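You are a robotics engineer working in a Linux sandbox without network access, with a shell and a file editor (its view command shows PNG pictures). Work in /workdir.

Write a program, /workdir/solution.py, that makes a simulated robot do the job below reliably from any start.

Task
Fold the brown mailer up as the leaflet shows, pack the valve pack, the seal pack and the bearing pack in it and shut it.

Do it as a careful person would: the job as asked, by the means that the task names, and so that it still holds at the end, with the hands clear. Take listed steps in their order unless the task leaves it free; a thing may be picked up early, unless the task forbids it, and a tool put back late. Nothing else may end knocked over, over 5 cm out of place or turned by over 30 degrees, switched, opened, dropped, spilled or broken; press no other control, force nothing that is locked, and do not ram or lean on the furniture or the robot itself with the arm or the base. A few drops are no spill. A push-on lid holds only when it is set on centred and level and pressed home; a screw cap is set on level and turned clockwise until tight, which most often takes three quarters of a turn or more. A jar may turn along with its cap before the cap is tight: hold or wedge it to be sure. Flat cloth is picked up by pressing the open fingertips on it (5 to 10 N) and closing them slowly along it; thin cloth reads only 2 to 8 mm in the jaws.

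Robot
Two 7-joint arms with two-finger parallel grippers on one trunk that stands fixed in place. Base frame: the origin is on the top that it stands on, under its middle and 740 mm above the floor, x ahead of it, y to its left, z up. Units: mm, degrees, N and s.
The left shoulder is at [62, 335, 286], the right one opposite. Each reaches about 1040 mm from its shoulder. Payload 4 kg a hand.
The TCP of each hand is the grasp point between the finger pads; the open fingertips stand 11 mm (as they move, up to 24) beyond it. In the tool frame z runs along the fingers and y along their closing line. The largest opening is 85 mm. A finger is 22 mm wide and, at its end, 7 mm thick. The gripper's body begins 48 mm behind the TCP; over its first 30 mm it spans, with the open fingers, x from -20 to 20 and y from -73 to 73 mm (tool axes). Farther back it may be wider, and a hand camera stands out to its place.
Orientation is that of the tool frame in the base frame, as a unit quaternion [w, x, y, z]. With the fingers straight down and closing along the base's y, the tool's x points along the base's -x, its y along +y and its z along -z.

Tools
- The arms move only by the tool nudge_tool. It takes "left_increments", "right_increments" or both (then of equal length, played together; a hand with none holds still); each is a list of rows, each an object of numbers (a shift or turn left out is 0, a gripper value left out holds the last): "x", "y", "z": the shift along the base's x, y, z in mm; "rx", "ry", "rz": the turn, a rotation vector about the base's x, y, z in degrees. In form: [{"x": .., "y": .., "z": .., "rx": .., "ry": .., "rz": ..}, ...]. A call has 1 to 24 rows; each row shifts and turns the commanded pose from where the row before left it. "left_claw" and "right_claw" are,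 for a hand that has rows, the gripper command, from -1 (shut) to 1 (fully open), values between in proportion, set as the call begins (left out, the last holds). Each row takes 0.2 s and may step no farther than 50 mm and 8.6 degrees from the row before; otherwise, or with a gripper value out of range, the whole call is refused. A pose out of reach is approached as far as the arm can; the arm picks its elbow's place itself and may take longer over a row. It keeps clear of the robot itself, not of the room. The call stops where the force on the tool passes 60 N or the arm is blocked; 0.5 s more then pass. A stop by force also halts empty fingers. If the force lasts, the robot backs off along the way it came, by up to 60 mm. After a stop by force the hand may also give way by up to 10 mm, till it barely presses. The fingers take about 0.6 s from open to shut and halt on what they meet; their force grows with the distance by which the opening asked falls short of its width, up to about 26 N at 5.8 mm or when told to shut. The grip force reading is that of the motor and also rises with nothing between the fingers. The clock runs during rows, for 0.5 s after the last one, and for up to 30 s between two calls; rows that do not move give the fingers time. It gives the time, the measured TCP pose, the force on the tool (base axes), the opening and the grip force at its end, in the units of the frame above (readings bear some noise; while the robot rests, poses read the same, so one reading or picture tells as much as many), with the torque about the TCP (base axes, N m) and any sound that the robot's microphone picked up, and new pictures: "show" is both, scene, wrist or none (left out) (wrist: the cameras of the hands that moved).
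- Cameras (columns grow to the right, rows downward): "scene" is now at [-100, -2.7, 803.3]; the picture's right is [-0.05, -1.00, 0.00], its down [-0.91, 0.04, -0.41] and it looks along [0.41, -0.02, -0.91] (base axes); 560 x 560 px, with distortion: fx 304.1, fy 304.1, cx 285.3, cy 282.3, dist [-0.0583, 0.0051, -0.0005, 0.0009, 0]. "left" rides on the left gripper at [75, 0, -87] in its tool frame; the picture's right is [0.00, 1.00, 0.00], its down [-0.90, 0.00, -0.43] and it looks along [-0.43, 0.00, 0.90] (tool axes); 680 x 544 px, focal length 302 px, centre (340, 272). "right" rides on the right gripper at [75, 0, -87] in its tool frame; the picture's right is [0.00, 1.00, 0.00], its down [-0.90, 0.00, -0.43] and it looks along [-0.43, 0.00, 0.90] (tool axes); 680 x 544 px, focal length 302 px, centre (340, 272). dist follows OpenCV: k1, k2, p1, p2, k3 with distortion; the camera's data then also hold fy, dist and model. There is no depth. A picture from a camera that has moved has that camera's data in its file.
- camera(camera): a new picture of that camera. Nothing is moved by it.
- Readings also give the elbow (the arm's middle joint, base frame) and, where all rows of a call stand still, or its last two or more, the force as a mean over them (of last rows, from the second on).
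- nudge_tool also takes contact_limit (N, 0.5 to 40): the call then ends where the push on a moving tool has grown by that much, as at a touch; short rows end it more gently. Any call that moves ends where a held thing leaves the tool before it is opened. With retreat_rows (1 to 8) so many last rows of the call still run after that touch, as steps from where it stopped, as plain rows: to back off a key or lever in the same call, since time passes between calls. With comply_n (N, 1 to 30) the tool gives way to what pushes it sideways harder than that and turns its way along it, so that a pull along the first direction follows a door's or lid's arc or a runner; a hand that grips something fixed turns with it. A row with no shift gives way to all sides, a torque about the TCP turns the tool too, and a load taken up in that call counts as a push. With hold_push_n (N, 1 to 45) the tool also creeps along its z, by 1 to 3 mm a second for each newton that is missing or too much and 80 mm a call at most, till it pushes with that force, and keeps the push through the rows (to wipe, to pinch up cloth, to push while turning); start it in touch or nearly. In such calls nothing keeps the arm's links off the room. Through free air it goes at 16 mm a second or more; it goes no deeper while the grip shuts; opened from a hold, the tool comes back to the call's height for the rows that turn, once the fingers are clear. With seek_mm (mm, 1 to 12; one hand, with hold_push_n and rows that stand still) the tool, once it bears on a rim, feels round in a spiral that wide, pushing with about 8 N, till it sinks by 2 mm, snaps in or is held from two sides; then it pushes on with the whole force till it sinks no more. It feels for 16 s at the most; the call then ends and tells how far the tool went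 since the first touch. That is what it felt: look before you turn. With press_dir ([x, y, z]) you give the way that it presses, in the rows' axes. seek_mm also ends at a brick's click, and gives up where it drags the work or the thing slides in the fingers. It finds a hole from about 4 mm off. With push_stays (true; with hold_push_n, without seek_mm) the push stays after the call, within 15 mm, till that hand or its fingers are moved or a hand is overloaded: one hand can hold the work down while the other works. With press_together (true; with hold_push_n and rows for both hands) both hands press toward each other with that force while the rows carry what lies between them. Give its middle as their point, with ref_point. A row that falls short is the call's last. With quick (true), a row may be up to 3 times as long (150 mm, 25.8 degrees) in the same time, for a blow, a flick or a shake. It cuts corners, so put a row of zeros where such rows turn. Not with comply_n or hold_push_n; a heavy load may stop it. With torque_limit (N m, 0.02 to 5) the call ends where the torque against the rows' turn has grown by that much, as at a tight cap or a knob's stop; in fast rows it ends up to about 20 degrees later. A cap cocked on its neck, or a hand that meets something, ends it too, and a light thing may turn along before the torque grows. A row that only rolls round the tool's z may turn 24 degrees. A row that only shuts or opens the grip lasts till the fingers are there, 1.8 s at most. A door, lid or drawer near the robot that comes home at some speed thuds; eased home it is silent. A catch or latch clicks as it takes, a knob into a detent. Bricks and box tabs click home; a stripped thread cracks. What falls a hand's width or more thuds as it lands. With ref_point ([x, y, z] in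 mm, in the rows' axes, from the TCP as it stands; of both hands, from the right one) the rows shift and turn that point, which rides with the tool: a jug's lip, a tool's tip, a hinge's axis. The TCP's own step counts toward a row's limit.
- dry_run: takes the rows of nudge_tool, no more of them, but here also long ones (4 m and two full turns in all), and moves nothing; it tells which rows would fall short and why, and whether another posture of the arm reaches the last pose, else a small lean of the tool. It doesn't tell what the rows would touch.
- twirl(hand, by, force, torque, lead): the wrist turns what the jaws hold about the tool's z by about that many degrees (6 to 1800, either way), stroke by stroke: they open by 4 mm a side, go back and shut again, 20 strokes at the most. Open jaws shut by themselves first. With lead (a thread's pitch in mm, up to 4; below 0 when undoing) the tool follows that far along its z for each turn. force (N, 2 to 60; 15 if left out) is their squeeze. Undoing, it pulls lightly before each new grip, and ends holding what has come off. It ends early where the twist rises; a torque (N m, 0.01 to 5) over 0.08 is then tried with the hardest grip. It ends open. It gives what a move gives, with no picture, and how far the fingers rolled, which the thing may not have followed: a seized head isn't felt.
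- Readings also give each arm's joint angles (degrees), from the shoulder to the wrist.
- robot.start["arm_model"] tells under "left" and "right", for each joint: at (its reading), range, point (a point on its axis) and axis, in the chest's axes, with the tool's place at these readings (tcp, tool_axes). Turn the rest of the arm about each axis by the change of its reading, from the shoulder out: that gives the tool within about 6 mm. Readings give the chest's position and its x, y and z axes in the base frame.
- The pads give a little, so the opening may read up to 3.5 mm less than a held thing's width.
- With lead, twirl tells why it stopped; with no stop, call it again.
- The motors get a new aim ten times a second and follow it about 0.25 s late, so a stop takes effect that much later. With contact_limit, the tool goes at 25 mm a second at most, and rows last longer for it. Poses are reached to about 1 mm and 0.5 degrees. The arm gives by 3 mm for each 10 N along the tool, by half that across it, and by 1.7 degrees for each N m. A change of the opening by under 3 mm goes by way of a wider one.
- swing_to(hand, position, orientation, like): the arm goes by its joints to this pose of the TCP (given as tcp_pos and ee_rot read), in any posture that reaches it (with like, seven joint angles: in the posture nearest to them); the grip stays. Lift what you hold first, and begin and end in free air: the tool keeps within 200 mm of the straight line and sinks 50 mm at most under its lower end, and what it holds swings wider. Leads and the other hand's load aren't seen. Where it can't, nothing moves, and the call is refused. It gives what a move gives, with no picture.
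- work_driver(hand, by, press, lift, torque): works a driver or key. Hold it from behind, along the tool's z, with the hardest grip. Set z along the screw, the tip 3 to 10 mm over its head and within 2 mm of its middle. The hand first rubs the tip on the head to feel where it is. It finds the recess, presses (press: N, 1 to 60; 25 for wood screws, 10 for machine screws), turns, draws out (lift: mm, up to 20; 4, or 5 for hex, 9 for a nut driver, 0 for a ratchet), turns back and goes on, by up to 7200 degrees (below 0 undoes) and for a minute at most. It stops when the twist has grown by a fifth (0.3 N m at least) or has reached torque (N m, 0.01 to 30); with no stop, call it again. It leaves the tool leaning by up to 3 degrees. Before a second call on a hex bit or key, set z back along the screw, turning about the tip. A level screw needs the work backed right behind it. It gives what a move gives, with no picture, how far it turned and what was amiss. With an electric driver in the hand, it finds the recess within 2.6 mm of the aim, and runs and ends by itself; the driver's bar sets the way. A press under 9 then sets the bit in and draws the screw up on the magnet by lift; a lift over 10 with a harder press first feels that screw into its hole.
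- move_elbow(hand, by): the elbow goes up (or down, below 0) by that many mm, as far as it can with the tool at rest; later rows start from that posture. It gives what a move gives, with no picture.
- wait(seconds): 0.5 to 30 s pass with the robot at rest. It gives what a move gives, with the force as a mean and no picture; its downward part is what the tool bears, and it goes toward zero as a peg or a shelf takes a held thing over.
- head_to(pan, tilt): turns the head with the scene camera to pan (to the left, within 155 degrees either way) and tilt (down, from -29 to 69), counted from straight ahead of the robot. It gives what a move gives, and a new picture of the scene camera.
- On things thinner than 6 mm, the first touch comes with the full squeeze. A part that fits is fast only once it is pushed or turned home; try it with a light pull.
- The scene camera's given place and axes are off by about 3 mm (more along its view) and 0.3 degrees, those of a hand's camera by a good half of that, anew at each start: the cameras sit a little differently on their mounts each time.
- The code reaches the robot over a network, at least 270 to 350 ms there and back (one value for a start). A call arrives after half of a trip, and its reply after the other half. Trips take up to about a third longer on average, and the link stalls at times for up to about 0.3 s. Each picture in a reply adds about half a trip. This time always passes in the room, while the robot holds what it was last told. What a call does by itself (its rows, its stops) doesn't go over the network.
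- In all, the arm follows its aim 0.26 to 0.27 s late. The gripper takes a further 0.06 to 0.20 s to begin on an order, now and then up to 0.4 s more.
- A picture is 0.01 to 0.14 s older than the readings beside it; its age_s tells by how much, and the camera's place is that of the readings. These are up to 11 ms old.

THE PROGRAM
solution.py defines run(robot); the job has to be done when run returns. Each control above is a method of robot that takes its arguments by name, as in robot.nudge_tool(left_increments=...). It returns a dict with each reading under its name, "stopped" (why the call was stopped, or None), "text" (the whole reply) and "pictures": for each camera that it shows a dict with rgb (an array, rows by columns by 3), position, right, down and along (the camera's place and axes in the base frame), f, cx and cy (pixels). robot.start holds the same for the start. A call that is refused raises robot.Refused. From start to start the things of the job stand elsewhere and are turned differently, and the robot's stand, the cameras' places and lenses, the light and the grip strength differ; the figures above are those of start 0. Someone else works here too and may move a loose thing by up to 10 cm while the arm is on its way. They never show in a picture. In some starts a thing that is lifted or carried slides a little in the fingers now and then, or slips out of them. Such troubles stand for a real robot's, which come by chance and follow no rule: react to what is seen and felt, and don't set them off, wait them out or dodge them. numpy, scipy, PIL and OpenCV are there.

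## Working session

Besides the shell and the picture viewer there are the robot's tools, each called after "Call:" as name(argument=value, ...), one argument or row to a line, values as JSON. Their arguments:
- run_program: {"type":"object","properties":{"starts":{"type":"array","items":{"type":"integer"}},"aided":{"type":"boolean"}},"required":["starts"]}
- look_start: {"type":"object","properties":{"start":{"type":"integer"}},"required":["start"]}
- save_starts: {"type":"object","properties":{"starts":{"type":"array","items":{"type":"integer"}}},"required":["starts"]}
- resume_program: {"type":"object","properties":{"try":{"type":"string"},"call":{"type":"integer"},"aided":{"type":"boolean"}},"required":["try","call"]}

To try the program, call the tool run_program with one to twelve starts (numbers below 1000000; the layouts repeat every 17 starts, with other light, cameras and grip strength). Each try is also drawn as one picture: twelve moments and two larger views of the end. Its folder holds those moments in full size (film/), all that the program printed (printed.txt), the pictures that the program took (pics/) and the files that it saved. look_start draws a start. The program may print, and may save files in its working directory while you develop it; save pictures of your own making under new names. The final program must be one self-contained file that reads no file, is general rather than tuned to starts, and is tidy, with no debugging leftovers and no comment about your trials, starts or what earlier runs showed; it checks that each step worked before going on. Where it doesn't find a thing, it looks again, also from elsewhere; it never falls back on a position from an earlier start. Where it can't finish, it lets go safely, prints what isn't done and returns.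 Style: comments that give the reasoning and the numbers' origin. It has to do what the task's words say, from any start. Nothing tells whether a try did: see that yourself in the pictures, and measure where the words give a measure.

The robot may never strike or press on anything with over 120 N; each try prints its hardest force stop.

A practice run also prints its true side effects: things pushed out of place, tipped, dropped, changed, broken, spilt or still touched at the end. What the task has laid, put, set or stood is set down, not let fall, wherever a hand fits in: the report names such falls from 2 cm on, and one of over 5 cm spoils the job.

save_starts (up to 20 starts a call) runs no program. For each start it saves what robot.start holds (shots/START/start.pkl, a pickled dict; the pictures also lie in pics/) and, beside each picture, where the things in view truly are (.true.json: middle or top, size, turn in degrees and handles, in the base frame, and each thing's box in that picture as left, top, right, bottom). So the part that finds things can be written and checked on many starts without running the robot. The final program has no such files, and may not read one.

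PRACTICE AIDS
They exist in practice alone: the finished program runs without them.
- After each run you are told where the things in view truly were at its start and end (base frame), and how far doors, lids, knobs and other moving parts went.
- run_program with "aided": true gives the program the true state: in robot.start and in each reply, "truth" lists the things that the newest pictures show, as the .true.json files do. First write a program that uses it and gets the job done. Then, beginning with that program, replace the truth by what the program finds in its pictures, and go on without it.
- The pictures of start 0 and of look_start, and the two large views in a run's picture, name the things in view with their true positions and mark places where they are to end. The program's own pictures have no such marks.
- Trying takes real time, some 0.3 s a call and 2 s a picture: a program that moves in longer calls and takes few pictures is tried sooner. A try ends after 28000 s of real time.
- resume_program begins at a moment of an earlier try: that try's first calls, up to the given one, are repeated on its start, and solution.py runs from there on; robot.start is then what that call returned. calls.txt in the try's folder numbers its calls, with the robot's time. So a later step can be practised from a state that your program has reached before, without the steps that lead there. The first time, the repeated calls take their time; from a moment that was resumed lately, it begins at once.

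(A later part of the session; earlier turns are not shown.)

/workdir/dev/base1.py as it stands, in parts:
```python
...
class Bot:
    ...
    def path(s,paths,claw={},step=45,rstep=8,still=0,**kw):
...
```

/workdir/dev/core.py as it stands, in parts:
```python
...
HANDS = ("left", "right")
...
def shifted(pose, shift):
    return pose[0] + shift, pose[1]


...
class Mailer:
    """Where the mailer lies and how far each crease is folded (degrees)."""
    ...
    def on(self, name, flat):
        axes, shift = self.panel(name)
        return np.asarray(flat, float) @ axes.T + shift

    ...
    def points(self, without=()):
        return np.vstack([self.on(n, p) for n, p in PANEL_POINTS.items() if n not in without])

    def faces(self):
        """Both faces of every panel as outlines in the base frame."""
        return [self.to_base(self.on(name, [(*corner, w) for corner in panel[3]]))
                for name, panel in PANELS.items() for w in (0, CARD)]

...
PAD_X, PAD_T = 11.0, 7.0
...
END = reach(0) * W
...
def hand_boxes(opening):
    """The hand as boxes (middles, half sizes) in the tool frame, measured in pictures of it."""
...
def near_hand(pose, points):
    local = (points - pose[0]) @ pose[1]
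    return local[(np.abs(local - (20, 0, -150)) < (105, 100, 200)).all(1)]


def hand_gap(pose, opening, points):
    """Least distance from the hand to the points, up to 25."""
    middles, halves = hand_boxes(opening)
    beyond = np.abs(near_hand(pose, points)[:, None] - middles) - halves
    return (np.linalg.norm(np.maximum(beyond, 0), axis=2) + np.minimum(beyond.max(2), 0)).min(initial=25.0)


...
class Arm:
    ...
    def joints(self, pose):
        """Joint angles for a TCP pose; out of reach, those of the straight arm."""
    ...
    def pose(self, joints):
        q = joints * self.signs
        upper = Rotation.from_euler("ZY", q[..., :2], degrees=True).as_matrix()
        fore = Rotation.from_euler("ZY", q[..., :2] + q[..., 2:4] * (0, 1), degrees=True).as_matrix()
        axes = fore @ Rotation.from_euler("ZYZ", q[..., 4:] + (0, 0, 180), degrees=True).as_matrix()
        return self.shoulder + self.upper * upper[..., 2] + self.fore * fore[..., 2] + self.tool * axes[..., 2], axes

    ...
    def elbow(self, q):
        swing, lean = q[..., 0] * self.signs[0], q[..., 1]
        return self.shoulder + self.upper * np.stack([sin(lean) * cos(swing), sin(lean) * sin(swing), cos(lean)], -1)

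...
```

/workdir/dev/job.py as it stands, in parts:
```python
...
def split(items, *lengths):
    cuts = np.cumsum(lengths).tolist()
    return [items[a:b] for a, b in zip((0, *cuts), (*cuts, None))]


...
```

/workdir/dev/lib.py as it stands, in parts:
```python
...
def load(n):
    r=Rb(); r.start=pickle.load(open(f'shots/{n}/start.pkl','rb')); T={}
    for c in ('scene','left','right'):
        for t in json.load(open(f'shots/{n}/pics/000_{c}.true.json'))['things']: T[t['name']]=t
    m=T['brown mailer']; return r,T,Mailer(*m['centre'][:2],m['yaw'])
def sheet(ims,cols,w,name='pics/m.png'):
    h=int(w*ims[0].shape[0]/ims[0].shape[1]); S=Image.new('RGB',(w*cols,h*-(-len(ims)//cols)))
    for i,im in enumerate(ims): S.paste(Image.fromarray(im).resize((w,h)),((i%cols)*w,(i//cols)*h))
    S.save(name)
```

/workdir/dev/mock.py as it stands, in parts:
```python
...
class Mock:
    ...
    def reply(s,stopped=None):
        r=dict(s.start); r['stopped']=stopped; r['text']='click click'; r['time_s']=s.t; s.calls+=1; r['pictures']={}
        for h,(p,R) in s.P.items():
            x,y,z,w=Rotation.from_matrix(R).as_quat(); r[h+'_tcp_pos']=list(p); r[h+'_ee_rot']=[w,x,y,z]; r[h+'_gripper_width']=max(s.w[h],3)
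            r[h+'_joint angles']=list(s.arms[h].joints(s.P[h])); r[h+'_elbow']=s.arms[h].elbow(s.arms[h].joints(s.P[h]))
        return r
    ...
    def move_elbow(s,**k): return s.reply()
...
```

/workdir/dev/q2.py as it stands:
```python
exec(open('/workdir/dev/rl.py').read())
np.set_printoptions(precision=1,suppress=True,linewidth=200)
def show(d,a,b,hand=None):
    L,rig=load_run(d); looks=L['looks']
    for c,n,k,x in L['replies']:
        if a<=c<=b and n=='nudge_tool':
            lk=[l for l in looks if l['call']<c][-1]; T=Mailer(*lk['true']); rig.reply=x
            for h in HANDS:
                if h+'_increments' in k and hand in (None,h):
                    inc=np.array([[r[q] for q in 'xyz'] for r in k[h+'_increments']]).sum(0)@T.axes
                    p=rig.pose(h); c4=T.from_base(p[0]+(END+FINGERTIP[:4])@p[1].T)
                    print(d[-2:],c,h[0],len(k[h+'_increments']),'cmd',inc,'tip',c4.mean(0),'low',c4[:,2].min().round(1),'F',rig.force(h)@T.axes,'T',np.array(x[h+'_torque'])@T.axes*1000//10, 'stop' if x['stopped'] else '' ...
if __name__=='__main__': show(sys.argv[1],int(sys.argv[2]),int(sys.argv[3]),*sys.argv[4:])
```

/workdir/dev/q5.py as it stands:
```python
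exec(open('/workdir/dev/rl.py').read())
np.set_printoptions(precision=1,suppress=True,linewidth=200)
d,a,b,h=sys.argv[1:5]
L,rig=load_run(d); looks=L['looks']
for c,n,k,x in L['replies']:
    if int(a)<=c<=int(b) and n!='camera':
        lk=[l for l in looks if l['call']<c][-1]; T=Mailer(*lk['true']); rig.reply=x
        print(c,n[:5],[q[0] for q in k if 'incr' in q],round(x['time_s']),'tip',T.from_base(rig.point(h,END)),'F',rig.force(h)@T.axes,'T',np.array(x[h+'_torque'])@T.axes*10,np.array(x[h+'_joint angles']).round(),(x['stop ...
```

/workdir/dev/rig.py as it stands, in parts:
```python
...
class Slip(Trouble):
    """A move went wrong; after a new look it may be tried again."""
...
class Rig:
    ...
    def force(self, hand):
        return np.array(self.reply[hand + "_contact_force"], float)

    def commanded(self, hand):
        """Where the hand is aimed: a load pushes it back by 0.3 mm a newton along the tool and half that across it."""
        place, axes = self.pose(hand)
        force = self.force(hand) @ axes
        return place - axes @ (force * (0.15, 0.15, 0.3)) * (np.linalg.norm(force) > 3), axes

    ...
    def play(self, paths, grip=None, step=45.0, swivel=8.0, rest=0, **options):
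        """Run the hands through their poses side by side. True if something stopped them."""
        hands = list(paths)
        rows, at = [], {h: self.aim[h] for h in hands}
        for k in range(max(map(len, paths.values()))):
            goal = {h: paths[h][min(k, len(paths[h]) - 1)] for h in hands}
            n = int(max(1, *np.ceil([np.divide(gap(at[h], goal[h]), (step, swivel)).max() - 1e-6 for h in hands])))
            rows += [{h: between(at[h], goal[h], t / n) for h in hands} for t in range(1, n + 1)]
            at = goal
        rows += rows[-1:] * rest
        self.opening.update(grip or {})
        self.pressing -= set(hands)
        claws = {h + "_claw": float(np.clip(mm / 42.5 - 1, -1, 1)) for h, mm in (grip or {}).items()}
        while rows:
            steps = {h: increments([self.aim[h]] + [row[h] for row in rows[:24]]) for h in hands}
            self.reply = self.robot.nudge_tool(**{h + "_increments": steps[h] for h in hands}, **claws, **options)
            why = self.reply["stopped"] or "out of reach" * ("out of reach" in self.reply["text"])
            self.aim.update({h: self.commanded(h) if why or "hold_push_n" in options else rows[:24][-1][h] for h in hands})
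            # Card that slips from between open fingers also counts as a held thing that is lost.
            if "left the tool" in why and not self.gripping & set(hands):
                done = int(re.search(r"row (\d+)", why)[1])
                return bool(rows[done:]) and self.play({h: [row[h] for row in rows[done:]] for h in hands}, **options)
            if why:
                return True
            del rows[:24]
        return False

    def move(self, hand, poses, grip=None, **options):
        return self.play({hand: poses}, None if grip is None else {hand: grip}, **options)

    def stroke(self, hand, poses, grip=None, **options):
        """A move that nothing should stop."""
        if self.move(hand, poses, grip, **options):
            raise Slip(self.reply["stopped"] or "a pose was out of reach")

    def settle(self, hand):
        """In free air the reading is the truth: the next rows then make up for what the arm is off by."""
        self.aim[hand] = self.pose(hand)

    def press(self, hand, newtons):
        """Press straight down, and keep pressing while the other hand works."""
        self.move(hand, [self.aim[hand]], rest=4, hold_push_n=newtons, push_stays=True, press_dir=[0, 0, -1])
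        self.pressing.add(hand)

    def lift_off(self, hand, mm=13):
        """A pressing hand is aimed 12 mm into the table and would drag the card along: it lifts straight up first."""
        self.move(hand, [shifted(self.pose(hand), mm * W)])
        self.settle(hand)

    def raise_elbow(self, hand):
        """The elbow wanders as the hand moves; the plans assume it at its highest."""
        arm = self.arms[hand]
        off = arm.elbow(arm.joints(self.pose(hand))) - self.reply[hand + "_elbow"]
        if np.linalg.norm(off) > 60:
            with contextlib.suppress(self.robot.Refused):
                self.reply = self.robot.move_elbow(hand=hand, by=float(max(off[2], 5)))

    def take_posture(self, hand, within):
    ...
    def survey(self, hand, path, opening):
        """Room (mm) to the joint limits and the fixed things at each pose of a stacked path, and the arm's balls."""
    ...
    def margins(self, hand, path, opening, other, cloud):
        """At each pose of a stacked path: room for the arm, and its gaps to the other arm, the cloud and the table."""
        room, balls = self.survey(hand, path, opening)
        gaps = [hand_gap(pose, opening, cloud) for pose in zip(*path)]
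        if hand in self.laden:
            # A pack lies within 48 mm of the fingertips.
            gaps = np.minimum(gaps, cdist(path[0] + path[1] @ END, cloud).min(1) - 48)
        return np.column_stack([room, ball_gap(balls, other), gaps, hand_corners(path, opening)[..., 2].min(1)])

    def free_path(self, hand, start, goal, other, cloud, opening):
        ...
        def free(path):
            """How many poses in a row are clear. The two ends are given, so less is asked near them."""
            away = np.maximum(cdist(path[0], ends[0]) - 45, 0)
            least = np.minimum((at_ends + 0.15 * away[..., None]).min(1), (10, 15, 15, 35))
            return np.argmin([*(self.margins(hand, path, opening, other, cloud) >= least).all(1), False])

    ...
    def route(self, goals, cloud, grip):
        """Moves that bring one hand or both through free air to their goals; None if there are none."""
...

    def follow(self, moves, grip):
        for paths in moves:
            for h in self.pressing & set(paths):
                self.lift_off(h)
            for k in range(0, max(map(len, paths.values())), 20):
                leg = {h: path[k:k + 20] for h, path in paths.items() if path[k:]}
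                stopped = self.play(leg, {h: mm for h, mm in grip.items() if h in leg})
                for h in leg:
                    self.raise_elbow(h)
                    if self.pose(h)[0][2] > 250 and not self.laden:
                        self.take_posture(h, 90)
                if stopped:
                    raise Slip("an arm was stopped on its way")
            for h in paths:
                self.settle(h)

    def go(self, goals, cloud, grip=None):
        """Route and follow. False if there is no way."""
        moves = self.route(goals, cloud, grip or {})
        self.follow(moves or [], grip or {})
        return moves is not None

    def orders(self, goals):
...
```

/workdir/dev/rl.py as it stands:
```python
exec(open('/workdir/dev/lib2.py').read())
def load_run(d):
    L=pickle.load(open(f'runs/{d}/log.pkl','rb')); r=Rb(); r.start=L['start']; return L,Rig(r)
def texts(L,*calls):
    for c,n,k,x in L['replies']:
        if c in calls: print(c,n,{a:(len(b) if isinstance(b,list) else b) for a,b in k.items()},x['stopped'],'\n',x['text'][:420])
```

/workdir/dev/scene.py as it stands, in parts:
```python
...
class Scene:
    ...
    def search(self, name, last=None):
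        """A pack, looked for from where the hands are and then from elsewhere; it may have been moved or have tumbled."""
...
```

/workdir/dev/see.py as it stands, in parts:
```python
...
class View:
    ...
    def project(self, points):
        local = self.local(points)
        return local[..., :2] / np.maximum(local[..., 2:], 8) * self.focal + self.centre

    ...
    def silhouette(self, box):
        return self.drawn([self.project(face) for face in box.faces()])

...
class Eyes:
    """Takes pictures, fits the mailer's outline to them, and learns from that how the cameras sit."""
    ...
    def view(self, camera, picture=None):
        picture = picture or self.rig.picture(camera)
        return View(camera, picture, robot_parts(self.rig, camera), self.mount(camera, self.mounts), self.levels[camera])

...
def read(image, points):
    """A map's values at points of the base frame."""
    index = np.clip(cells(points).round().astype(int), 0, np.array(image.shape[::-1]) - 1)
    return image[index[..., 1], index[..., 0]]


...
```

```bash
cd /workdir; sed -n 1,235p dev/see.py
```

```text
# ------------------------------------------------------------------ seeing

CAMERA_NAMES = ("scene", *HANDS)
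ROUND = np.array([unit(p) for p in itertools.product((-1, 0, 1), repeat=3) if any(p)])


def disc(radius):
    return cv2.getStructuringElement(cv2.MORPH_ELLIPSE, (2 * radius + 1,) * 2)


def opened(mask, radius):
    return cv2.morphologyEx(mask.astype(np.uint8), cv2.MORPH_OPEN, disc(radius))


def grown(mask, radius):
    return cv2.dilate(mask.astype(np.uint8), disc(radius)) > 0


def robot_parts(rig, camera):
    """The robot as convex sets of points, a little too big, without the parts behind this camera."""
    links = [((-50, 0, 0), (15, 0, 90), 62), ((0, 0, 100), (-160, 0, 750), 33)]
    parts = []
    for hand in HANDS:
        joints = rig.joint_places(hand)
        chain = [joints[0] * (1, 1, 0), *joints[1:]]
        links += list(zip(chain, chain[1:], (62, 72, 68, 66, 56, 54)))[:4 if hand == camera else 6]
        corners = hand_corners(rig.pose(hand), float(round(rig.width(hand))), 2.5).reshape(-1, 8, 3)
        parts += [corners[0], *corners[7 if hand == camera else 1:]]
    return parts + [np.vstack([a + r * ROUND, b + r * ROUND]) for a, b, r in links]


class View:
    """A picture without lens distortion, and what its pixels show by their colour."""

    def __init__(self, camera, picture, parts, mount, level):
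        self.camera, self.rgb = camera, picture["rgb"]
        self.focal = np.array([picture["f"], picture.get("fy", picture["f"])])
        self.centre = np.array([picture["cx"], picture["cy"]]) - 0.5
        self.given = np.array(picture["position"], float), np.column_stack([picture[k] for k in ("right", "down", "along")])
        self.remount(mount)
        if "dist" in picture:
            lens = np.vstack([np.column_stack([np.diag(self.focal), self.centre]), W])
            self.rgb = cv2.undistort(self.rgb, lens, np.array(picture["dist"], float))
        red, green, blue = np.moveaxis(cv2.GaussianBlur(self.rgb.astype(np.float32), (0, 0), 0.8), -1, 0)
        # Shares of the whole light stay the same in the arms' shadows. In warmth the
        # card reads 0.15 to 0.28, by the camera's cast (level), and white 0.2 less.
        self.light = red + green + blue + 20
        self.warm, self.green, self.blue = ((3 * c + 20 - self.light) / self.light for c in (red, green, blue))
        self.yellow = (self.blue < -0.34) & (self.green > 0.11) & (red > green)
        self.table = (self.green > 0.075) & (green > red + 3) & (green > blue + 3) & ~self.yellow
        self.robot = self.drawn([cv2.convexHull(self.project(p).astype(np.float32))
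                                 for p in parts if (self.local(p)[:, 2] > 15).any()]) > 0
        self.classify(level)

    def classify(self, level):
        self.level = level
        self.card = (self.warm > level - 0.1) & ~self.yellow
        # The table tints the robot a little, so only strong colours count as seen past it.
        past = (self.card | self.yellow | self.table & (self.green > 0.11) | (self.blue > 0.25)) & (self.light > 150)
        self.hidden = grown(opened(self.robot & ~past, 1), 3)

    def remount(self, mount):
        """Correct the camera's given place by a shift (mm) and a turn (degrees) in its own axes."""
        place, axes = self.given
        self.place, self.axes = place + axes @ mount[:3], axes @ Rotation.from_rotvec(mount[3:], degrees=True).as_matrix()

    def local(self, points):
        return (points - self.place) @ self.axes

    def project(self, points):
        local = self.local(points)
        return local[..., :2] / np.maximum(local[..., 2:], 8) * self.focal + self.centre

    def drawn(self, polygons):
        mask = np.zeros(self.rgb.shape[:2], np.uint8)
        for polygon in polygons:
            cv2.fillPoly(mask, [(np.clip(polygon, -8000, 8000) * 8).round().astype(np.int32)], 1, shift=3)
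        return mask

    def sample(self, image, pixels, outside=0):
        pixels = pixels.astype(np.float32)
        return cv2.remap(image.astype(np.float32), pixels[..., 0], pixels[..., 1], cv2.INTER_LINEAR, borderValue=outside)

    def silhouette(self, box):
        return self.drawn([self.project(face) for face in box.faces()])

    def agreement(self, box):
        """How much card, and how much else, shows inside the mailer's outline, in square mm."""
        inside = (self.silhouette(box) > 0) & ~self.hidden
        card = np.count_nonzero(inside & self.card)
        scale = max(np.linalg.norm(box.origin - self.place), 250) / self.focal[0]
        return np.array([card, np.count_nonzero(inside) - card]) * scale ** 2

    def edges(self, box, mm):
        """Where the card's edge shows within so many mm of the mailer's outline.

        For each point of the outline that it is found at: the point, its
        panel, the way that moves it outward in the picture, and how far out
        the edge lies (mm)."""
        points, along, normal, panel = box.rims()
        local = self.local(points)
        scale = np.maximum(local[:, 2], 1) / self.focal[0]
        across = (self.project(points + along) - self.project(points)) @ [[0, -1], [1, 0]]
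        across /= np.linalg.norm(across, axis=1, keepdims=True) + 1e-9
        points, normal, panel, local, scale = (np.concatenate([a, a]) for a in (points, normal, panel, local, scale))
        across = np.concatenate([across, -across])
        way = np.column_stack([across, -(across * local[:, :2]).sum(1) / np.maximum(local[:, 2], 1)]) @ self.axes.T
        points = points + HINGE_W * normal * np.sign((normal * way).sum(1, keepdims=True))
        pixels = self.project(points)
        covered = self.sample(self.silhouette(box), pixels[:, None] + across[:, None] * [[-3], [2.2], [4], [7]], 1) > 0.3
        keep = covered[:, 0] & ~covered[:, 1:].any(1) & (local[:, 2] > 50)
        points, panel, way, scale, pixels, across = (a[keep] for a in (points, panel, way, scale, pixels, across))
        if not keep.any():
            return points, panel, way, scale, scale
        steps = np.arange(-44, 45)
        line = pixels[:, None] + across[:, None] * steps[:, None]
        warm, hidden = self.sample(self.warm, line), self.sample(self.hidden, line, 1)
        inner, outer = (sum(np.roll(warm, s * k, 1) for k in (2, 3)) / 2 for s in (1, -1))
        found = ((inner > self.level - 0.1) & (outer < self.level - 0.11) & (inner - outer > 0.08)
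                 & (sum(np.roll(hidden, k, 1) for k in (-3, 0, 3)) < 0.1)
                 & (abs(steps) <= np.clip(mm / scale, 2, 40)[:, None]))
        rise = np.roll(warm, 1, 1) - np.roll(warm, -1, 1)
        found &= (rise >= np.roll(rise, 1, 1)) & (rise >= np.roll(rise, -1, 1))
        best = np.argmin(np.where(found, abs(steps), 99), 1)
        # Blur mixes the colours in proportion, so the card's share summed across the edge places it within a pixel.
        near = np.take_along_axis(self.sample(self.warm * self.light, line), np.clip(best[:, None] + np.arange(-3, 4), 0, 88), 1)
        share = np.clip((near - near[:, -1:]) / np.maximum(near[:, :1] - near[:, -1:], 1), 0, 1)
        out = (steps[best] + share.sum(1) - 3.5) * scale
        return tuple(a[found.any(1)] for a in (points, panel, way, out, scale))


# How far off the cameras' given places and axes are (mm, degrees), as the robot's maker states.
MOUNT_SPREAD = np.array([(2.5, 2.5, 4, 0.25, 0.25, 0.25)] + [(1.4, 1.4, 2, 0.14, 0.14, 0.14)] * 2).ravel()


def agreement(views, box):
    return sum(view.agreement(box) for view in views) @ (1, -1)


def climbed(views, box, steps):
    """The place near the mailer's where its outline takes in most card."""
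    best = agreement(views, box)
    for step in steps:
        for _ in range(6):
            moves = [box.moved(*(np.array([box.x, box.y, box.yaw]) + s * step * way)) for way in (U, V, W / 3) for s in (1, -1)]
            scores = [agreement(views, move) for move in moves]
            if max(scores) <= best:
                break
            best, box = max(scores), moves[np.argmax(scores)]
    return box


def swept(views, box, name):
    """The fold at which a panel best covers the card in view; where the views cannot tell, the expected one."""
    angles = box.folds[name] + np.arange(-120, 61, 8)
    angles = angles[(angles > -25) & (angles < 135)]
    scores = [agreement(views, box.folded({name: a})) - 10 * abs(a - box.folds[name]) for a in angles]
    return box.folded({name: angles[np.argmax(scores)]})


class Eyes:
    """Takes pictures, fits the mailer's outline to them, and learns from that how the cameras sit."""

    def __init__(self, rig):
        self.rig = rig
        self.mounts, self.doubt = np.zeros(18), np.diag(MOUNT_SPREAD ** 2)
        self.levels = dict.fromkeys(CAMERA_NAMES, 0.2)

    def mount(self, camera, mounts):
        return mounts.reshape(3, 6)[CAMERA_NAMES.index(camera)]

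    def view(self, camera, picture=None):
        picture = picture or self.rig.picture(camera)
        return View(camera, picture, robot_parts(self.rig, camera), self.mount(camera, self.mounts), self.levels[camera])

    def learn_colours(self, views, box):
        for camera in CAMERA_NAMES:
            own = [view for view in views if view.camera == camera]
            warmth = np.concatenate([view.warm[(view.silhouette(box) > 0) & ~view.hidden] for view in own])
            if len(warmth) > 2000:
                self.levels[camera] = float(np.median(warmth))
            for view in own:
                view.classify(self.levels[camera])

    def fit(self, views, guess, loose, far):
        """The mailer that best fits the card's edges, with the cameras' mounts that go with it.

        loose tells for folds by how many degrees they may be off; far does so
        for the place, in mm. Gauss-Newton steps, each on the edges that lie
        nearest to the last outline, within an ever narrower band."""
        prior = block_diag(np.diag(np.array([far, far, far / 2.5, *loose.values()]) ** -2.0), np.linalg.inv(self.doubt))
        moves = np.array([[name in line_of(panel) for name in loose] for panel in PANELS]).reshape(len(PANELS), -1)
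        change, box = np.zeros(len(prior)), guess
        for band in np.geomspace(1.6 * max(far, min(1.2 * max(loose.values(), default=0), 14)), 2.5, 9):
            stiffness, pull, fitting = prior.copy(), -prior @ change, 0
            for view in views:
                view.remount(self.mount(view.camera, self.mounts + change[-18:]))
                points, panel, way, out, scale = view.edges(box, band)
                turning = lambda axis, about: np.radians((np.cross(axis, points - about) * way).sum(1))
                columns = [way[:, 0], way[:, 1], turning(W, box.origin)]
                columns += [turning(*box.crease(name)) * moves[panel, k] for k, name in enumerate(loose)]
                for camera in CAMERA_NAMES:
                    own = -1.0 * (camera == view.camera)
                    columns += [own * way @ a for a in view.axes.T] + [own * turning(a, view.place) for a in view.axes.T]
                slopes = np.column_stack(columns)
                # An edge is good to half a pixel and the outline to 0.7 mm; neighbours err alike, so count one in five.
                noise = np.hypot(0.7, scale / 2)
                weights = 0.2 / noise ** 2 / (1 + (out / np.maximum(band / 3, noise)) ** 2)
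                stiffness += slopes.T @ (slopes * weights[:, None])
                pull += slopes.T @ (out * weights)
                fitting += np.count_nonzero(abs(out) < 1.5 * noise)
            change += np.linalg.solve(stiffness, pull)
            box = guess.moved(guess.x + change[0], guess.y + change[1], guess.yaw + change[2]).folded(
                {name: guess.folds[name] + angle for name, angle in zip(loose, change[3:])})
        doubt = np.linalg.inv(stiffness)
        card, other = sum(view.agreement(box) for view in views)
        return Fit(box, dict(zip(("x", "y", "yaw", *loose), np.sqrt(np.diag(doubt)))), fitting, other / max(card + other, 1),
                   self.mounts + change[-18:], doubt[-18:, -18:])

    def adopt(self, fit):
        """Keep the mounts of a good fit. Fits share their errors, so some doubt always stays."""
        self.mounts, self.doubt = fit.mounts, fit.doubt + np.diag((0.06 * MOUNT_SPREAD) ** 2)


# spread: what is left open of the place and of each fold; edges: how many points
# of the outline lie on an edge; stray: the share of the outline that shows no card.
Fit = collections.namedtuple("Fit", "box spread edges stray mounts doubt")


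# ---------------------------------------------------------------- the room
# Maps look straight down on the table, in cells of 4 mm; rows run along x.

CELL = 4.0
MAP_FROM = np.array([-900.0, -1300.0])
```

```bash
cd /workdir; cat dev/lib2.py | cut -c1-220; ls runs/049_start4 runs/049_start4/pics | tail -32; cat dev/lib.py | cut -c1-250
```

```text
import os; os.environ['PARTS']=os.environ.get('PARTS','core rig see scene plans place')
exec(open('/workdir/dev/lib.py').read())
def scene_data(n):
    f=glob.glob(f'data/scene{n}.pkl')
    return pickle.load(open(f[0],'rb'))
def load_scene(n,rig=None):
    d=scene_data(n); r,T,M=load(n); r.start|=d['reply']; rig=rig or Rig(r); sc=Scene(rig)
    sc.room=Room.__new__(Room); vars(sc.room).update(d['room']); sc.room.table=Rectangle.__new__(Rectangle); vars(sc.room.table).update(d['table'])
    sc.box=Mailer(*d['box']); sc.packs={k:Pack(*p) for k,p in d['packs'].items()}; rig.obstacles.append(sc.room.gap)
    return sc
def reh():
    return [(Mailer(0,0,0,f),Step([Plan(*p) for p in s[0]],[Plan(*p) for p in s[1]],g)) for f,s,g in pickle.load(open('data/reh.pkl','rb'))]
def picture(sc,boxes=(),name=None):
    im=np.full(MAP.shape[:2]+(3,),255,np.uint8); im[sc.room.table.inside(MAP)>0]=(170,220,170); im[sc.room.gap(np.dstack([MAP,np.full(MAP.shape[:2],0)]))<0]=(90,90,255)
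    im[sc.room.gap(np.dstack([MAP,np.full(MAP.shape[:2],300)]))<0]=(200,200,200)
    for k,b in enumerate([sc.box,*boxes]):
        for f in b.faces()[::2]: cv2.polylines(im,[cells(f).round().astype(np.int32)],True,[(150,80,0),(255,0,0),(0,0,0),(255,0,255)][min(k,3)])
    for p in sc.packs.values(): im[painted([cv2.convexHull(p.corners()[:,:2].astype(np.float32))[:,0]])>0]=(255,150,0)
    for p in ((10,0),(60,333),(60,-333)): cv2.circle(im,tuple(cells(np.array(p)).astype(int).tolist()),12,(0,0,0),-1)
    return im[110:460,90:570][::-1,::-1].copy()
339_right.json
339_right.png
345_scene.json
345_scene.png
346_left.json
346_left.png
347_right.json
347_right.png
351_scene.json
351_scene.png
352_left.json
352_left.png
353_right.json
353_right.png
358_scene.json
358_scene.png
359_left.json
359_left.png
360_right.json
360_right.png
363_scene.json
363_scene.png
364_left.json
364_left.png
365_right.json
365_right.png
369_scene.json
369_scene.png
370_left.json
370_left.png
371_right.json
371_right.png
import sys,json,pickle,time,glob,os
os.chdir('/workdir')
for f in os.environ.get('PARTS','core rig plans see').split(): exec(compile(open(f'dev/{f}.py').read(),f,'exec'))
from PIL import Image
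np.set_printoptions(precision=2,suppress=True,linewidth=200)
class Rb: pass
def load(n):
    r=Rb(); r.start=pickle.load(open(f'shots/{n}/start.pkl','rb')); T={}
    for c in ('scene','left','right'):
        for t in json.load(open(f'shots/{n}/pics/000_{c}.true.json'))['things']: T[t['name']]=t
    m=T['brown mailer']; return r,T,Mailer(*m['centre'][:2],m['yaw'])
def sheet(ims,cols,w,name='pics/m.png'):
    h=int(w*ims[0].shape[0]/ims[0].shape[1]); S=Image.new('RGB',(w*cols,h*-(-len(ims)//cols)))
    for i,im in enumerate(ims): S.paste(Image.fromarray(im).resize((w,h)),((i%cols)*w,(i//cols)*h))
    S.save(name)
```

```bash
cd /workdir; cat dev/q3.py dev/q4.py | cut -c1-260; cat runs/049_start4/pics/358_scene.json | head -c 600; tail -5 runs/049_start4/calls.txt | cut -c1-150
```

```text
exec(open('/workdir/dev/rl.py').read())
np.set_printoptions(precision=2,suppress=True,linewidth=200)
pairs=[];E=[]
for d in sys.argv[1:]:
  L,rig=load_run(d); cmd={h:rig.pose(h)[0] for h in HANDS}; ok={h:True for h in HANDS}; last={h:None for h in HANDS}
  for c,n,k,x in L['replies']:
    if n=='camera': continue
    rig.reply=x
    for h in HANDS:
        if n=='swing_to' and k['hand']==h: cmd[h]=np.array(k['position']); last[h]=None
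        if n=='nudge_tool' and h+'_increments' in k:
            inc=np.array([[r[q] for q in 'xyz'] for r in k[h+'_increments']])
            cmd[h]=cmd[h]+inc.sum(0)
            if x['stopped'] or 'hold_push_n' in k or 'out of reach' in x['text']: cmd[h]=rig.commanded(h)[0]; last[h]=None; continue
            e=rig.pose(h)[0]-cmd[h]
            if np.linalg.norm(rig.force(h))<2:
                if last[h] is not None: pairs.append((last[h],e,inc.sum(0),inc[-1]))
                last[h]=e
                if d.endswith('16') and h=='left' and c<100: print(c,len(inc),inc.sum(0),inc[-1],e)
            else: last[h]=None
P=np.array(pairs); de=P[:,1]-P[:,0]; small=np.linalg.norm(P[:,2],axis=1)<30
print(len(P),'rms change',de.std(0),'small moves',small.sum(),de[small].std(0))
exec(open('/workdir/dev/lib2.py').read())
sc=load_scene(16); ch=Chooser(sc.rig,sc.room); rig=sc.rig
print(sc.packs['bearing pack'], vars(sc.room.table))
for h in HANDS: print(h,[(p[0].round(),rig.arms[h].joints(p).round()[1]) for p in rig.asides(h,None)])
box=Mailer(345,0,90,UPRIGHT|side_folds(1,90,180)|side_folds(-1,90,180)|{e:90 for e in EARS})
out=unit((-164,76,0)-rig.arms['left'].shoulder*(1,1,0)); pack=Pack(-164,76,np.degrees(np.arctan2(out[1],out[0])),(75,35,17),0)
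print(ch.carries(pack,[berth(box,'bearing pack',35)],box))
for g in grasps(pack)[:6]:
    take=within(pack.pose(),g.poses[0]); p=stack([shifted(take,85*W),take]); print(rig.survey('left',p,g.opening)[0],rig.arms['left'].joints(p).round())
{"position": [-93.9, -11.3, 809.8], "right": [-0.1689, -0.9856, 0.0], "down": [-0.8499, 0.1457, -0.5064], "along": [0.4992, -0.0856, -0.8623], "f": 269.3, "cx": 285.3, "cy": 282.3, "fy": 269.2, "dist": [-0.0583, 0.0051, -0.0005, 0.0009, 0], "model": "radial", "age_s": 0.046}352 733.2 s move_elbow
353 734.8 s head_to
354 735.3 s camera
355 735.9 s camera
356 743.5 s nudge_tool
```

```bash
cd /workdir; cat >> dev/rl.py <<'E'
def views_of(d,L,rig,call):
    """the three views of the look that began after this call"""
    lk=[l for l in L['looks'] if l['call']==call][0]; eyes=Eyes(rig); eyes.mounts,eyes.doubt,eyes.levels=lk['mounts'],lk['doubt'],dict(lk['levels'])
    files={}
    for f in sorted(glob.glob(f'runs/{d}/pics/*.json')):
        if not f.endswith('true.json'): j=json.load(open(f)); files.setdefault((tuple(np.round(j['position'],1)),j.get('age_s')),[]).append(f[:-5]+'.png')
    views=[]
    for c,n,k,x in L['replies']:
        if call<c<=call+3:
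            if n=='head_to': rig.reply=x
            for cam,p in x['pictures'].items():
                f=files[tuple(np.round(p['position'],1)),p.get('age_s')]; f=min(f,key=lambda q: abs(int(os.path.basename(q).split('_')[0])-c-8))
                views.append(eyes.view(cam,p|{'rgb':np.array(Image.open(f).convert('RGB'))}))
    return lk,eyes,views
def overlay(views,boxes,name='pics/m.png',w=620,mask=False):
    ims=[]
    for v in views:
        im=v.rgb.copy()
        if mask:
            bad=(v.silhouette(boxes[0])>0)&~v.hidden&~v.card; im[bad]=(255,0,255); im[v.hidden]//=2
        for b,col in zip(boxes,((255,255,0),(0,255,255))):
            for f in b.faces()[::2]: cv2.polylines(im,[np.clip(v.project(f),-5000,5000).round().astype(np.int32)],True,col)
        ims.append(cv2.resize(im,(680,544)) if v.camera!='scene' else cv2.resize(im[120:440,80:480],(680,544)))
    sheet(ims,3,w,name)
E
cat > dev/q7.py <<'E'
exec(open('/workdir/dev/rl.py').read())
d=sys.argv[1]; L,rig=load_run(d); call=int(sys.argv[2])-3
lk,eyes,views=views_of(d,L,rig,call); overlay(views,[Mailer(*lk['fit'])],mask=len(sys.argv)>3)
E
python3 dev/q7.py 049_start4 344 m
```

```text
(no output)
```

View /workdir/pics/m.png

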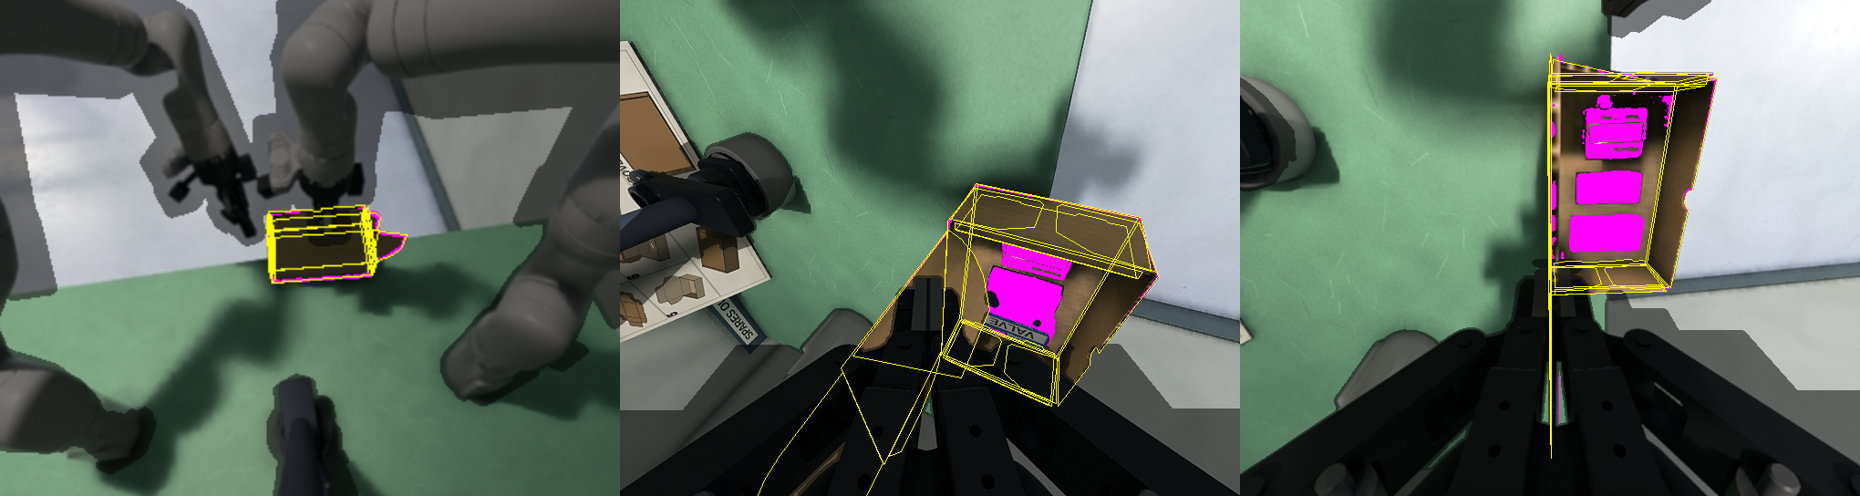

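```bash
cd /workdir; python3 - <<'E'
import re
def sub(f,a,b,n=1):
    s=open(f).read(); assert s.count(a)>=1,(f,a); assert n==0 or s.count(a)==n,(f,a,s.count(a)); open(f,'w').write(s.replace(a,b))
open('dev/sub.py','w').write('''def sub(f,a,b,n=1):
    f='/workdir/dev/'+f+'.py'; s=open(f).read(); assert s.count(a)>=1,(f,a); assert n==0 or s.count(a)==n,(f,a,s.count(a)); open(f,'w').write(s.replace(a,b))
''')
exec(open('dev/sub.py').read())
# A: solid jaws on routes
sub('core','''def hand_gap(pose, opening, points):
    """Least distance from the hand to the points, up to 25."""
    middles, halves = hand_boxes(opening)
    beyond = np.abs(near_hand(pose, points)[:, None] - middles) - halves
    return (np.linalg.norm(np.maximum(beyond, 0), axis=2) + np.minimum(beyond.max(2), 0)).min(initial=25.0)
''','''def boxes_gap(points, middles, halves):
    """Least distance from the points to the boxes, up to 25."""
    beyond = np.abs(points[:, None] - middles) - halves
    return (np.linalg.norm(np.maximum(beyond, 0), axis=2) + np.minimum(beyond.max(2), 0)).min(initial=25.0)


def hand_gap(pose, opening, points):
    return boxes_gap(near_hand(pose, points), *hand_boxes(opening))


def hand_and_jaws_gap(pose, opening, points):
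    """The second is the gap to the room between the fingers, which they may close on."""
    near = near_hand(pose, points)
    return boxes_gap(near, *hand_boxes(opening)), boxes_gap(near, END - 36 * W, (PAD_X, opening / 2 + PAD_T, 36))
''')
sub('rig','''        """At each pose of a stacked path: room for the arm, and its gaps to the other arm, the cloud and the table."""
        room, balls = self.survey(hand, path, opening)
        gaps = [hand_gap(pose, opening, cloud) for pose in zip(*path)]
        if hand in self.laden:
            # A pack lies within 48 mm of the fingertips.
            gaps = np.minimum(gaps, cdist(path[0] + path[1] @ END, cloud).min(1) - 48)
''','''        """At each pose of a stacked path: room for the arm, its gap to the other arm, two to the cloud, one to the table."""
        room, balls = self.survey(hand, path, opening)
        gaps = np.array([hand_and_jaws_gap(pose, opening, cloud) for pose in zip(*path)])
        if hand in self.laden:
            # A pack lies within 48 mm of the fingertips.
            gaps[:, 1] = cdist(path[0] + path[1] @ END, cloud).min(1) - 48
''')
sub('rig','(10, 15, 15, 35))','(10, 15, 15, 15, 35))')
# C: retry
sub('rig','''    def follow(self, moves, grip):
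        for paths in moves:''','''    def follow(self, moves, grip):
        """False if the robot itself ended the way early, as it does when an elbow has strayed toward the other arm."""
        for paths in moves:''')
sub('rig','''                if stopped:
                    raise Slip("an arm was stopped on its way")
            for h in paths:
                self.settle(h)

    def go(self, goals, cloud, grip=None):
        """Route and follow. False if there is no way."""
        moves = self.route(goals, cloud, grip or {})
        self.follow(moves or [], grip or {})
        return moves is not None
''','''                if re.search("force|blocked|left the tool", stopped):
                    raise Slip(stopped)
                if stopped:
                    return False
            for h in paths:
                self.settle(h)
        return True

    def go(self, goals, cloud, grip=None):
        """Route and follow. False if there is no way."""
        for _ in range(3):
            moves = self.route(goals, cloud, grip or {})
            if moves is None:
                return False
            if self.follow(moves, grip or {}):
                return True
            for hand in set(HANDS) - self.pressing - (self.gripping - self.laden):
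                self.raise_elbow(hand, 25)
        return False
''')
sub('rig','''"""Run the hands through their poses side by side. True if something stopped them."""''','''"""Run the hands through their poses side by side. Tells what stopped them, if anything did."""''')
sub('rig','''                return bool(rows[done:]) and self.play({h: [row[h] for row in rows[done:]] for h in hands}, **options)
            if why:
                return True
            del rows[:24]
        return False
''','''                return self.play({h: [row[h] for row in rows[done:]] for h in hands}, **options) if rows[done:] else ""
            if why:
                return why
            del rows[:24]
        return ""
''')
sub('rig','''        if self.move(hand, poses, grip, **options):
            raise Slip(self.reply["stopped"] or "a pose was out of reach")
''','''        if why := self.move(hand, poses, grip, **options):
            raise Slip(why)
''')
sub('rig','''    def press(self, hand, newtons):
        """Press straight down, and keep pressing while the other hand works."""
        self.move(hand, [self.aim[hand]], rest=4, hold_push_n=newtons, push_stays=True, press_dir=[0, 0, -1])
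        self.pressing.add(hand)

    def lift_off(self, hand, mm=13):
        """A pressing hand is aimed 12 mm into the table and would drag the card along: it lifts straight up first."""
        self.move(hand, [shifted(self.pose(hand), mm * W)])
        self.settle(hand)

    def raise_elbow(self, hand):
        """The elbow wanders as the hand moves; the plans assume it at its highest."""
        arm = self.arms[hand]
        off = arm.elbow(arm.joints(self.pose(hand))) - self.reply[hand + "_elbow"]
        if np.linalg.norm(off) > 60:
            with contextlib.suppress(self.robot.Refused):
                self.reply = self.robot.move_elbow(hand=hand, by=float(max(off[2], 5)))
''','''    def press(self, hand, newtons, shift=0):
        """Press straight down, and keep pressing while the other hand works."""
        self.move(hand, [shifted(self.aim[hand], shift)], rest=4, hold_push_n=newtons, push_stays=True, press_dir=[0, 0, -1])
        self.pressing.add(hand)

    def brace(self, hand, newtons, against):
        """An arm that presses also pushes sideways, by up to 17 N. Shift it, at 1.5 N a mm, till it leans against this push."""
        for _ in range(2):
            wrong = (self.force(hand) - against) * (1, 1, 0)
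            if np.linalg.norm(wrong) > 5:
                self.press(hand, newtons, wrong / 1.5)

    def lift_off(self, hand, mm=13):
        """A pressing hand is aimed 12 mm or more into the table and would drag the card along: it lifts straight up first."""
        for _ in range(3):
            self.aim[hand] = self.commanded(hand)
            self.move(hand, [shifted(self.pose(hand), mm * W)])
            if np.linalg.norm(self.force(hand)) < 3:
                break
        self.settle(hand)

    def raise_elbow(self, hand, within=60):
        """The elbow wanders as the hand moves; the plans assume it at its highest."""
        arm = self.arms[hand]
        off = arm.elbow(arm.joints(self.pose(hand))) - self.reply[hand + "_elbow"]
        if np.linalg.norm(off) > within:
            with contextlib.suppress(self.robot.Refused):
                self.reply = self.robot.move_elbow(hand=hand, by=float(max(off[2], 0) + 25))
''')
E
cat > dev/q8.py <<'E'
exec(open('/workdir/dev/rl.py').read())
import collections
C=collections.Counter()
for d in glob.glob('runs/04[89]_*'):
    L=pickle.load(open(d+'/log.pkl','rb'))
    for c,n,k,x in L['replies']:
        if x.get('stopped'): C[re.sub(r'[-\d.]+','#',x['stopped'])[:260]]+=1
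for k,v in C.most_common(): print(v,k)
E
python3 dev/q8.py; python3 dev/q2.py 049_start1 1 60 | head -30
```

```text
32 stopped in row # (left hand): the force on the tool changed by as much as was asked; the commanded pose now lies on the row's line, as far along as the tool got
11 stopped in row # (right hand): the force on the tool changed by as much as was asked; the commanded pose now lies on the row's line, as far along as the tool got
2 stopped in row # (right hand): the held thing left the tool; the commanded pose is now the measured one
2 stopped in row # (right hand): the force on the tool passed its limit at # N (the readings are from after the stop); the commanded pose is now the measured one
2 stopped in row # (right hand): the arm was blocked (upper arm on something outside); the commanded pose is now the measured one
2 stopped in row # (left hand): the force on the tool passed its limit at # N (the readings are from after the stop); the commanded pose is now the measured one
1 stopped in row # (left hand): the held thing left the tool; the commanded pose is now the measured oneTraceback (most recent call last):
  File "/workdir/dev/q2.py", line 13, in <module>
    if __name__=='__main__': show(sys.argv[1],int(sys.argv[2]),int(sys.argv[3]),*sys.argv[4:])
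                             ~~~~^^^^^^^^^^^^^^^^^^^^^^^^^^^^^^^^^^^^^^^^^^^^^^^^^^^^^^^^^^^^^
  File "/workdir/dev/q2.py", line 7, in show
    lk=[l for l in looks if l['call']<c][-1]; T=Mailer(*lk['true']); rig.reply=x
       ~~~~~~~~~~~~~~~~~~~~~~~~~~~~~~~~~^^^^
IndexError: list index out of range
```

```bash
cd /workdir; grep -n "blocked" runs/04[89]_*/log.txt | cut -c1-220; sed -n '/^prise/,$p' runs/049_start1/log.txt | cut -c1-200 | head -30; grep -n "would meet" runs/049_start10/log.txt | cut -c1-250; python3 - <<'E'
exec(open('/workdir/dev/rl.py').read())
L,rig=load_run('049_start10')
for c,n,k,x in L['replies']:
    if 'would meet' in (x.get('text') or ''): print(c,n,x['stopped'],x['text'][:400])
E
```

```text
runs/048_start4/log.txt:175:    [230 483s] r[-205.  -11.   84.] F[ 0.2  0.1 -2. ] w43.7 l[73. -6.  7.] F[-1.2 -0.4  0.2] w0.2 stopped in row 8 (right hand): the arm was blocked (upper arm on something outside); the comma
runs/048_start4/log.txt:180:    [234 490s] r[-199.   -4.   80.] F[0.7 0.2 0. ] w43.7 l[71. -9. 14.] F[-0.1  1.1 -0.7] w0.2 stopped in row 1 (right hand): the arm was blocked (upper arm on something outside); the commande
prise front [27 91s]
    [28 101s] l[  22. -147.   15.] F[-0.2  0.8  0.5] w0.0 r[-155. -204.  167.] F[ 0.   1.1 -0.3] w0.1
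    [29 106s] r[ 31.  52. 177.] F[0.5 0.1 1.2] w0.1
    [30 108s] r[31. 51. 16.] F[-0.4 -0.1 -0.2] w0.1
  way[30 108s] 17 left lean(15,-0,-v)@[  23. -148.   15.] hold lean(-12,-0,+v)@[30. 52.  6.]
  look[33 109s] (286,82,69) shift 1 edges 329 stray 0.029 n1 cpu 0.5  | err 1.1
    [34 112s] r[30. 52.  6.] F[ 0.1  0.7 -0.2] w0.1
    [35 114s] r[30. 52.  3.] F[-12.1  -0.2  38.6] w0.1
  look[38 115s] (286,82,69) shift 0 edges 323 stray 0.028 n1 cpu 0.6  | err 1.8
    [39 118s] l[  24. -147.    3.] F[-0.1 -0.7  0.3] w0.0
    [40 121s] l[  23. -140.    4.] F[-0.1 -0.6 -0.8] w0.0 stopped in row 7 (left hand): the force on the tool changed by as much as was asked; the commanded pose now li
    [41 122s] l[  25. -139.    2.] F[-0.8 -0.2 -0.3] w0.0 stopped in row 5 (right hand): the force on the tool passed its limit at 60 N (the readings are from after the
  !! Slip stopped in row 5 (right hand): the force on the tool passed its limit at 60 N (the readings are from after the stop); the commanded pose is now the measured one [41 122s]
  look[44 124s] (285,85,69) shift 3 edges 306 stray 0.026 n2 cpu 1.3 front=0 | err 1.0
prise front [44 124s]
    [45 130s] l[  21. -147.   15.] F[ 0.1  0.1 -0.7] w0.0
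  way[45 130s] 34 left lean(15,-0,-v)@[  23. -148.   15.] hold lean(-12,-0,+v)@[30. 52.  6.]
  look[48 131s] (285,85,69) shift 0 edges 317 stray 0.026 n1 cpu 0.6  | err 0.9
    [49 134s] l[  24. -147.    3.] F[0.1 0.5 0.8] w0.0
    [50 136s] l[  23. -138.    3.] F[-0.4  0.4 -0.2] w0.0 stopped in row 7 (left hand): the force on the tool changed by as much as was asked; the commanded pose now li
    [51 139s] l[  23. -132.    1.] F[-0.4 -1.8  2.3] w0.0
    [52 140s] l[  23. -126.    1.] F[ 0.9 -0.5  3.2] w0.0
    [53 142s] l[  23. -121.    1.] F[ 1.  -1.8  2.9] w0.0
    [54 143s] l[  23. -116.    1.] F[-0.2 -1.1  2.4] w0.0
    [55 147s] l[ 24. -52.  56.] F[0.9 0.2 0.3] w0.0
    [56 148s] l[ 23. -74.  70.] F[0.4 0.3 1.2] w0.0
  look[59 150s] (261,94,69) shift 26 edges 332 stray 0.024 n2 cpu 1.4 front=-0 | err 0.5
prise front [59 150s]
    [60 155s] l[  23. -147.   14.] F[ 0.1  0.1 -0.2] w0.0
  way[60 155s] 34 left lean(15,-0,-v)@[  23. -148.   15.] hold lean(-12,-0,+v)@[30. 52.  6.]
179 nudge_tool None time_s: 392.4
left_tcp_pos: [420.1, 157.5, 52.0]
left_ee_rot: [0.12, -0.666, 0.696, 0.242]
left_contact_force: [-0.1, -0.2, 0.5]
left_torque: [-0.09, 0.09, -0.06]
left_gripper_width: 2.7
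left_gripper_force: 37.5
left_joint angles: [46.8, 50.0, 13.8, 90.9, 8.6, 65.6, 51.8]
left_elbow: [285.3, 94.6, 556.2]
right_tcp_pos: [377.9, -78.1, 201.4]
right_ee_rot: [0.082, 0.008, 0.993, -0.084]
right_contact
```

```bash
cd /workdir; python3 - <<'E'
exec(open('/workdir/dev/rl.py').read())
L,rig=load_run('049_start10')
for c,n,k,x in L['replies']:
    if 'would meet' in (x.get('text') or ''): print(c,n,x['stopped'],x['text'][-500:])
E
python3 dev/q5.py 049_start1 34 42 right; sed -n '/^prise/,$p' runs/049_start16/log.txt | cut -c1-150 | grep -n "60 N" -B8 | head -40
```

```text
179 nudge_tool None 0.0
right_gripper_force: 34.6
right_joint angles: [2.3, 46.1, -80.5, 102.6, 56.0, 85.1, 82.5]
right_elbow: [363.0, -329.4, 584.4]
right hand out of reach, approached as far as the arm can: row 14 (row 14: the arm would meet the other arm; short by 16.0 mm and 6.0 degrees)
right joints allow a turn about the tool's z of: [0.0, -30.0]
chest position: [-0.0, -0.1, 285.9]
chest axes: [[1.0, 0.0, 0.0], [0.0, 1.0, 0.0], [0.0, 0.0, 1.0]]
head pan, tilt: [15.6, 59.9]
stops so far: 1, the hardest at 60 N
34 nudge ['r'] 112 tip [30.  52.   5.7] F [ 0.1  0.7 -0.2] T [ 0.1  0.1 -0.1] [ 59.  41. -12. 110.  22.  18.  71.] 
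35 nudge ['r'] 114 tip [30.4 51.6  2.6] F [-12.1  -0.1  38.6] T [-0.7  1.8 -0.2] [ 60.  42. -11. 111.  23.  17.  71.] 
36 head_ [] 115 tip [29.4 51.2  2.6] F [-11.6  -0.7  38.2] T [-1.1  1.6 -0.8] [ 60.  42. -11. 111.  23.  17.  71.] 
39 nudge ['l'] 118 tip [29.7 51.2  2.6] F [-12.4  -0.4  38.2] T [-0.6  1.8 -0.5] [ 60.  42. -11. 111.  23.  17.  71.] 
40 nudge ['l'] 121 tip [29.8 51.2  2.6] F [-13.3  -0.3  38.1] T [-0.8  1.9 -0.7] [ 60.  42. -11. 111.  23.  17.  71.] 
41 nudge ['l'] 122 tip [31.1 52.4  3.4] F [-2.1  0.1  3.8] T [-0.2  0.2 -0.1] [ 60.  42. -11. 111.  23.  17.  71.] 
42 head_ [] 124 tip [29.6 50.8  3.4] F [-1.9 -0.7  3.1] T [-0.2  0.2 -0.2] [ 60.  41. -11. 111.  23.  17.  71.] 
5-  way[30 100s] 6 right lean(-28,-0,-v)@[  37. -148.   17.] hold lean(22,-0,+u)@[30. 52.  8.]
6-  look[33 102s] (248,-283,110) shift 1 edges 235 stray 0.033 n1 cpu 0.5  | err 1.8
7-    [34 104s] l[30. 51.  8.] F[ 0.2 -0.4  1.4] w0.0
8-    [35 106s] l[29. 52.  6.] F[16.8 -2.7 38.6] w0.0
9-  look[38 108s] (249,-284,110) shift 1 edges 241 stray 0.031 n1 cpu 0.5  | err 1.9
10-    [39 110s] r[  37. -146.    5.] F[-0.2  0.2 -0.3] w0.0
11-    [40 112s] r[  37. -141.    4.] F[-0.1 -0.5  0.5] w0.0 stopped in row 6 (right hand): the force on the tool changed by as much as was asked; the co
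12-    [41 114s] r[  34. -140.    3.] F[ -2.3 -10.3  -0.1] w0.0
13:    [42 115s] r[  35. -138.    3.] F[0.4 0.5 0.3] w0.0 stopped in row 2 (left hand): the force on the tool passed its limit at 60 N (the readings are 
14:  !! Slip stopped in row 2 (left hand): the force on the tool passed its limit at 60 N (the readings are from after the stop); the commanded pose is n
--
35-  way[65 148s] 10 right lean(-28,-0,-v)@[  37. -148.   17.] hold lean(22,-0,+u)@[30. 35.  8.]
36-  look[68 149s] (239,-292,111) shift 1 edges 241 stray 0.031 n1 cpu 0.6  | err 1.8
37-    [69 152s] l[30. 35. 10.] F[-0.2  1.4 -0.1] w0.0
38-    [70 154s] l[30. 35.  7.] F[14.5 -2.4 36.7] w0.0
39-  look[73 155s] (239,-293,111) shift 1 edges 229 stray 0.031 n1 cpu 0.6  | err 2.4
40-    [74 158s] r[  37. -147.    4.] F[-0.1  0.7 -0.2] w0.0
41-    [75 160s] r[  36. -141.    5.] F[0.3 0.1 0.5] w0.0 stopped in row 7 (right hand): the force on the tool changed by as much as was asked; the comma
42-    [76 162s] r[  34. -139.    3.] F[-0.3 -7.7  0.3] w0.0
43:    [77 164s] r[  33. -137.    3.] F[-0.8  0.1 -0.3] w0.0 stopped in row 3 (left hand): the force on the tool passed its limit at 60 N (the readings a
44:  !! Slip stopped in row 3 (left hand): the force on the tool passed its limit at 60 N (the readings are from after the stop); the commanded pose is n
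```

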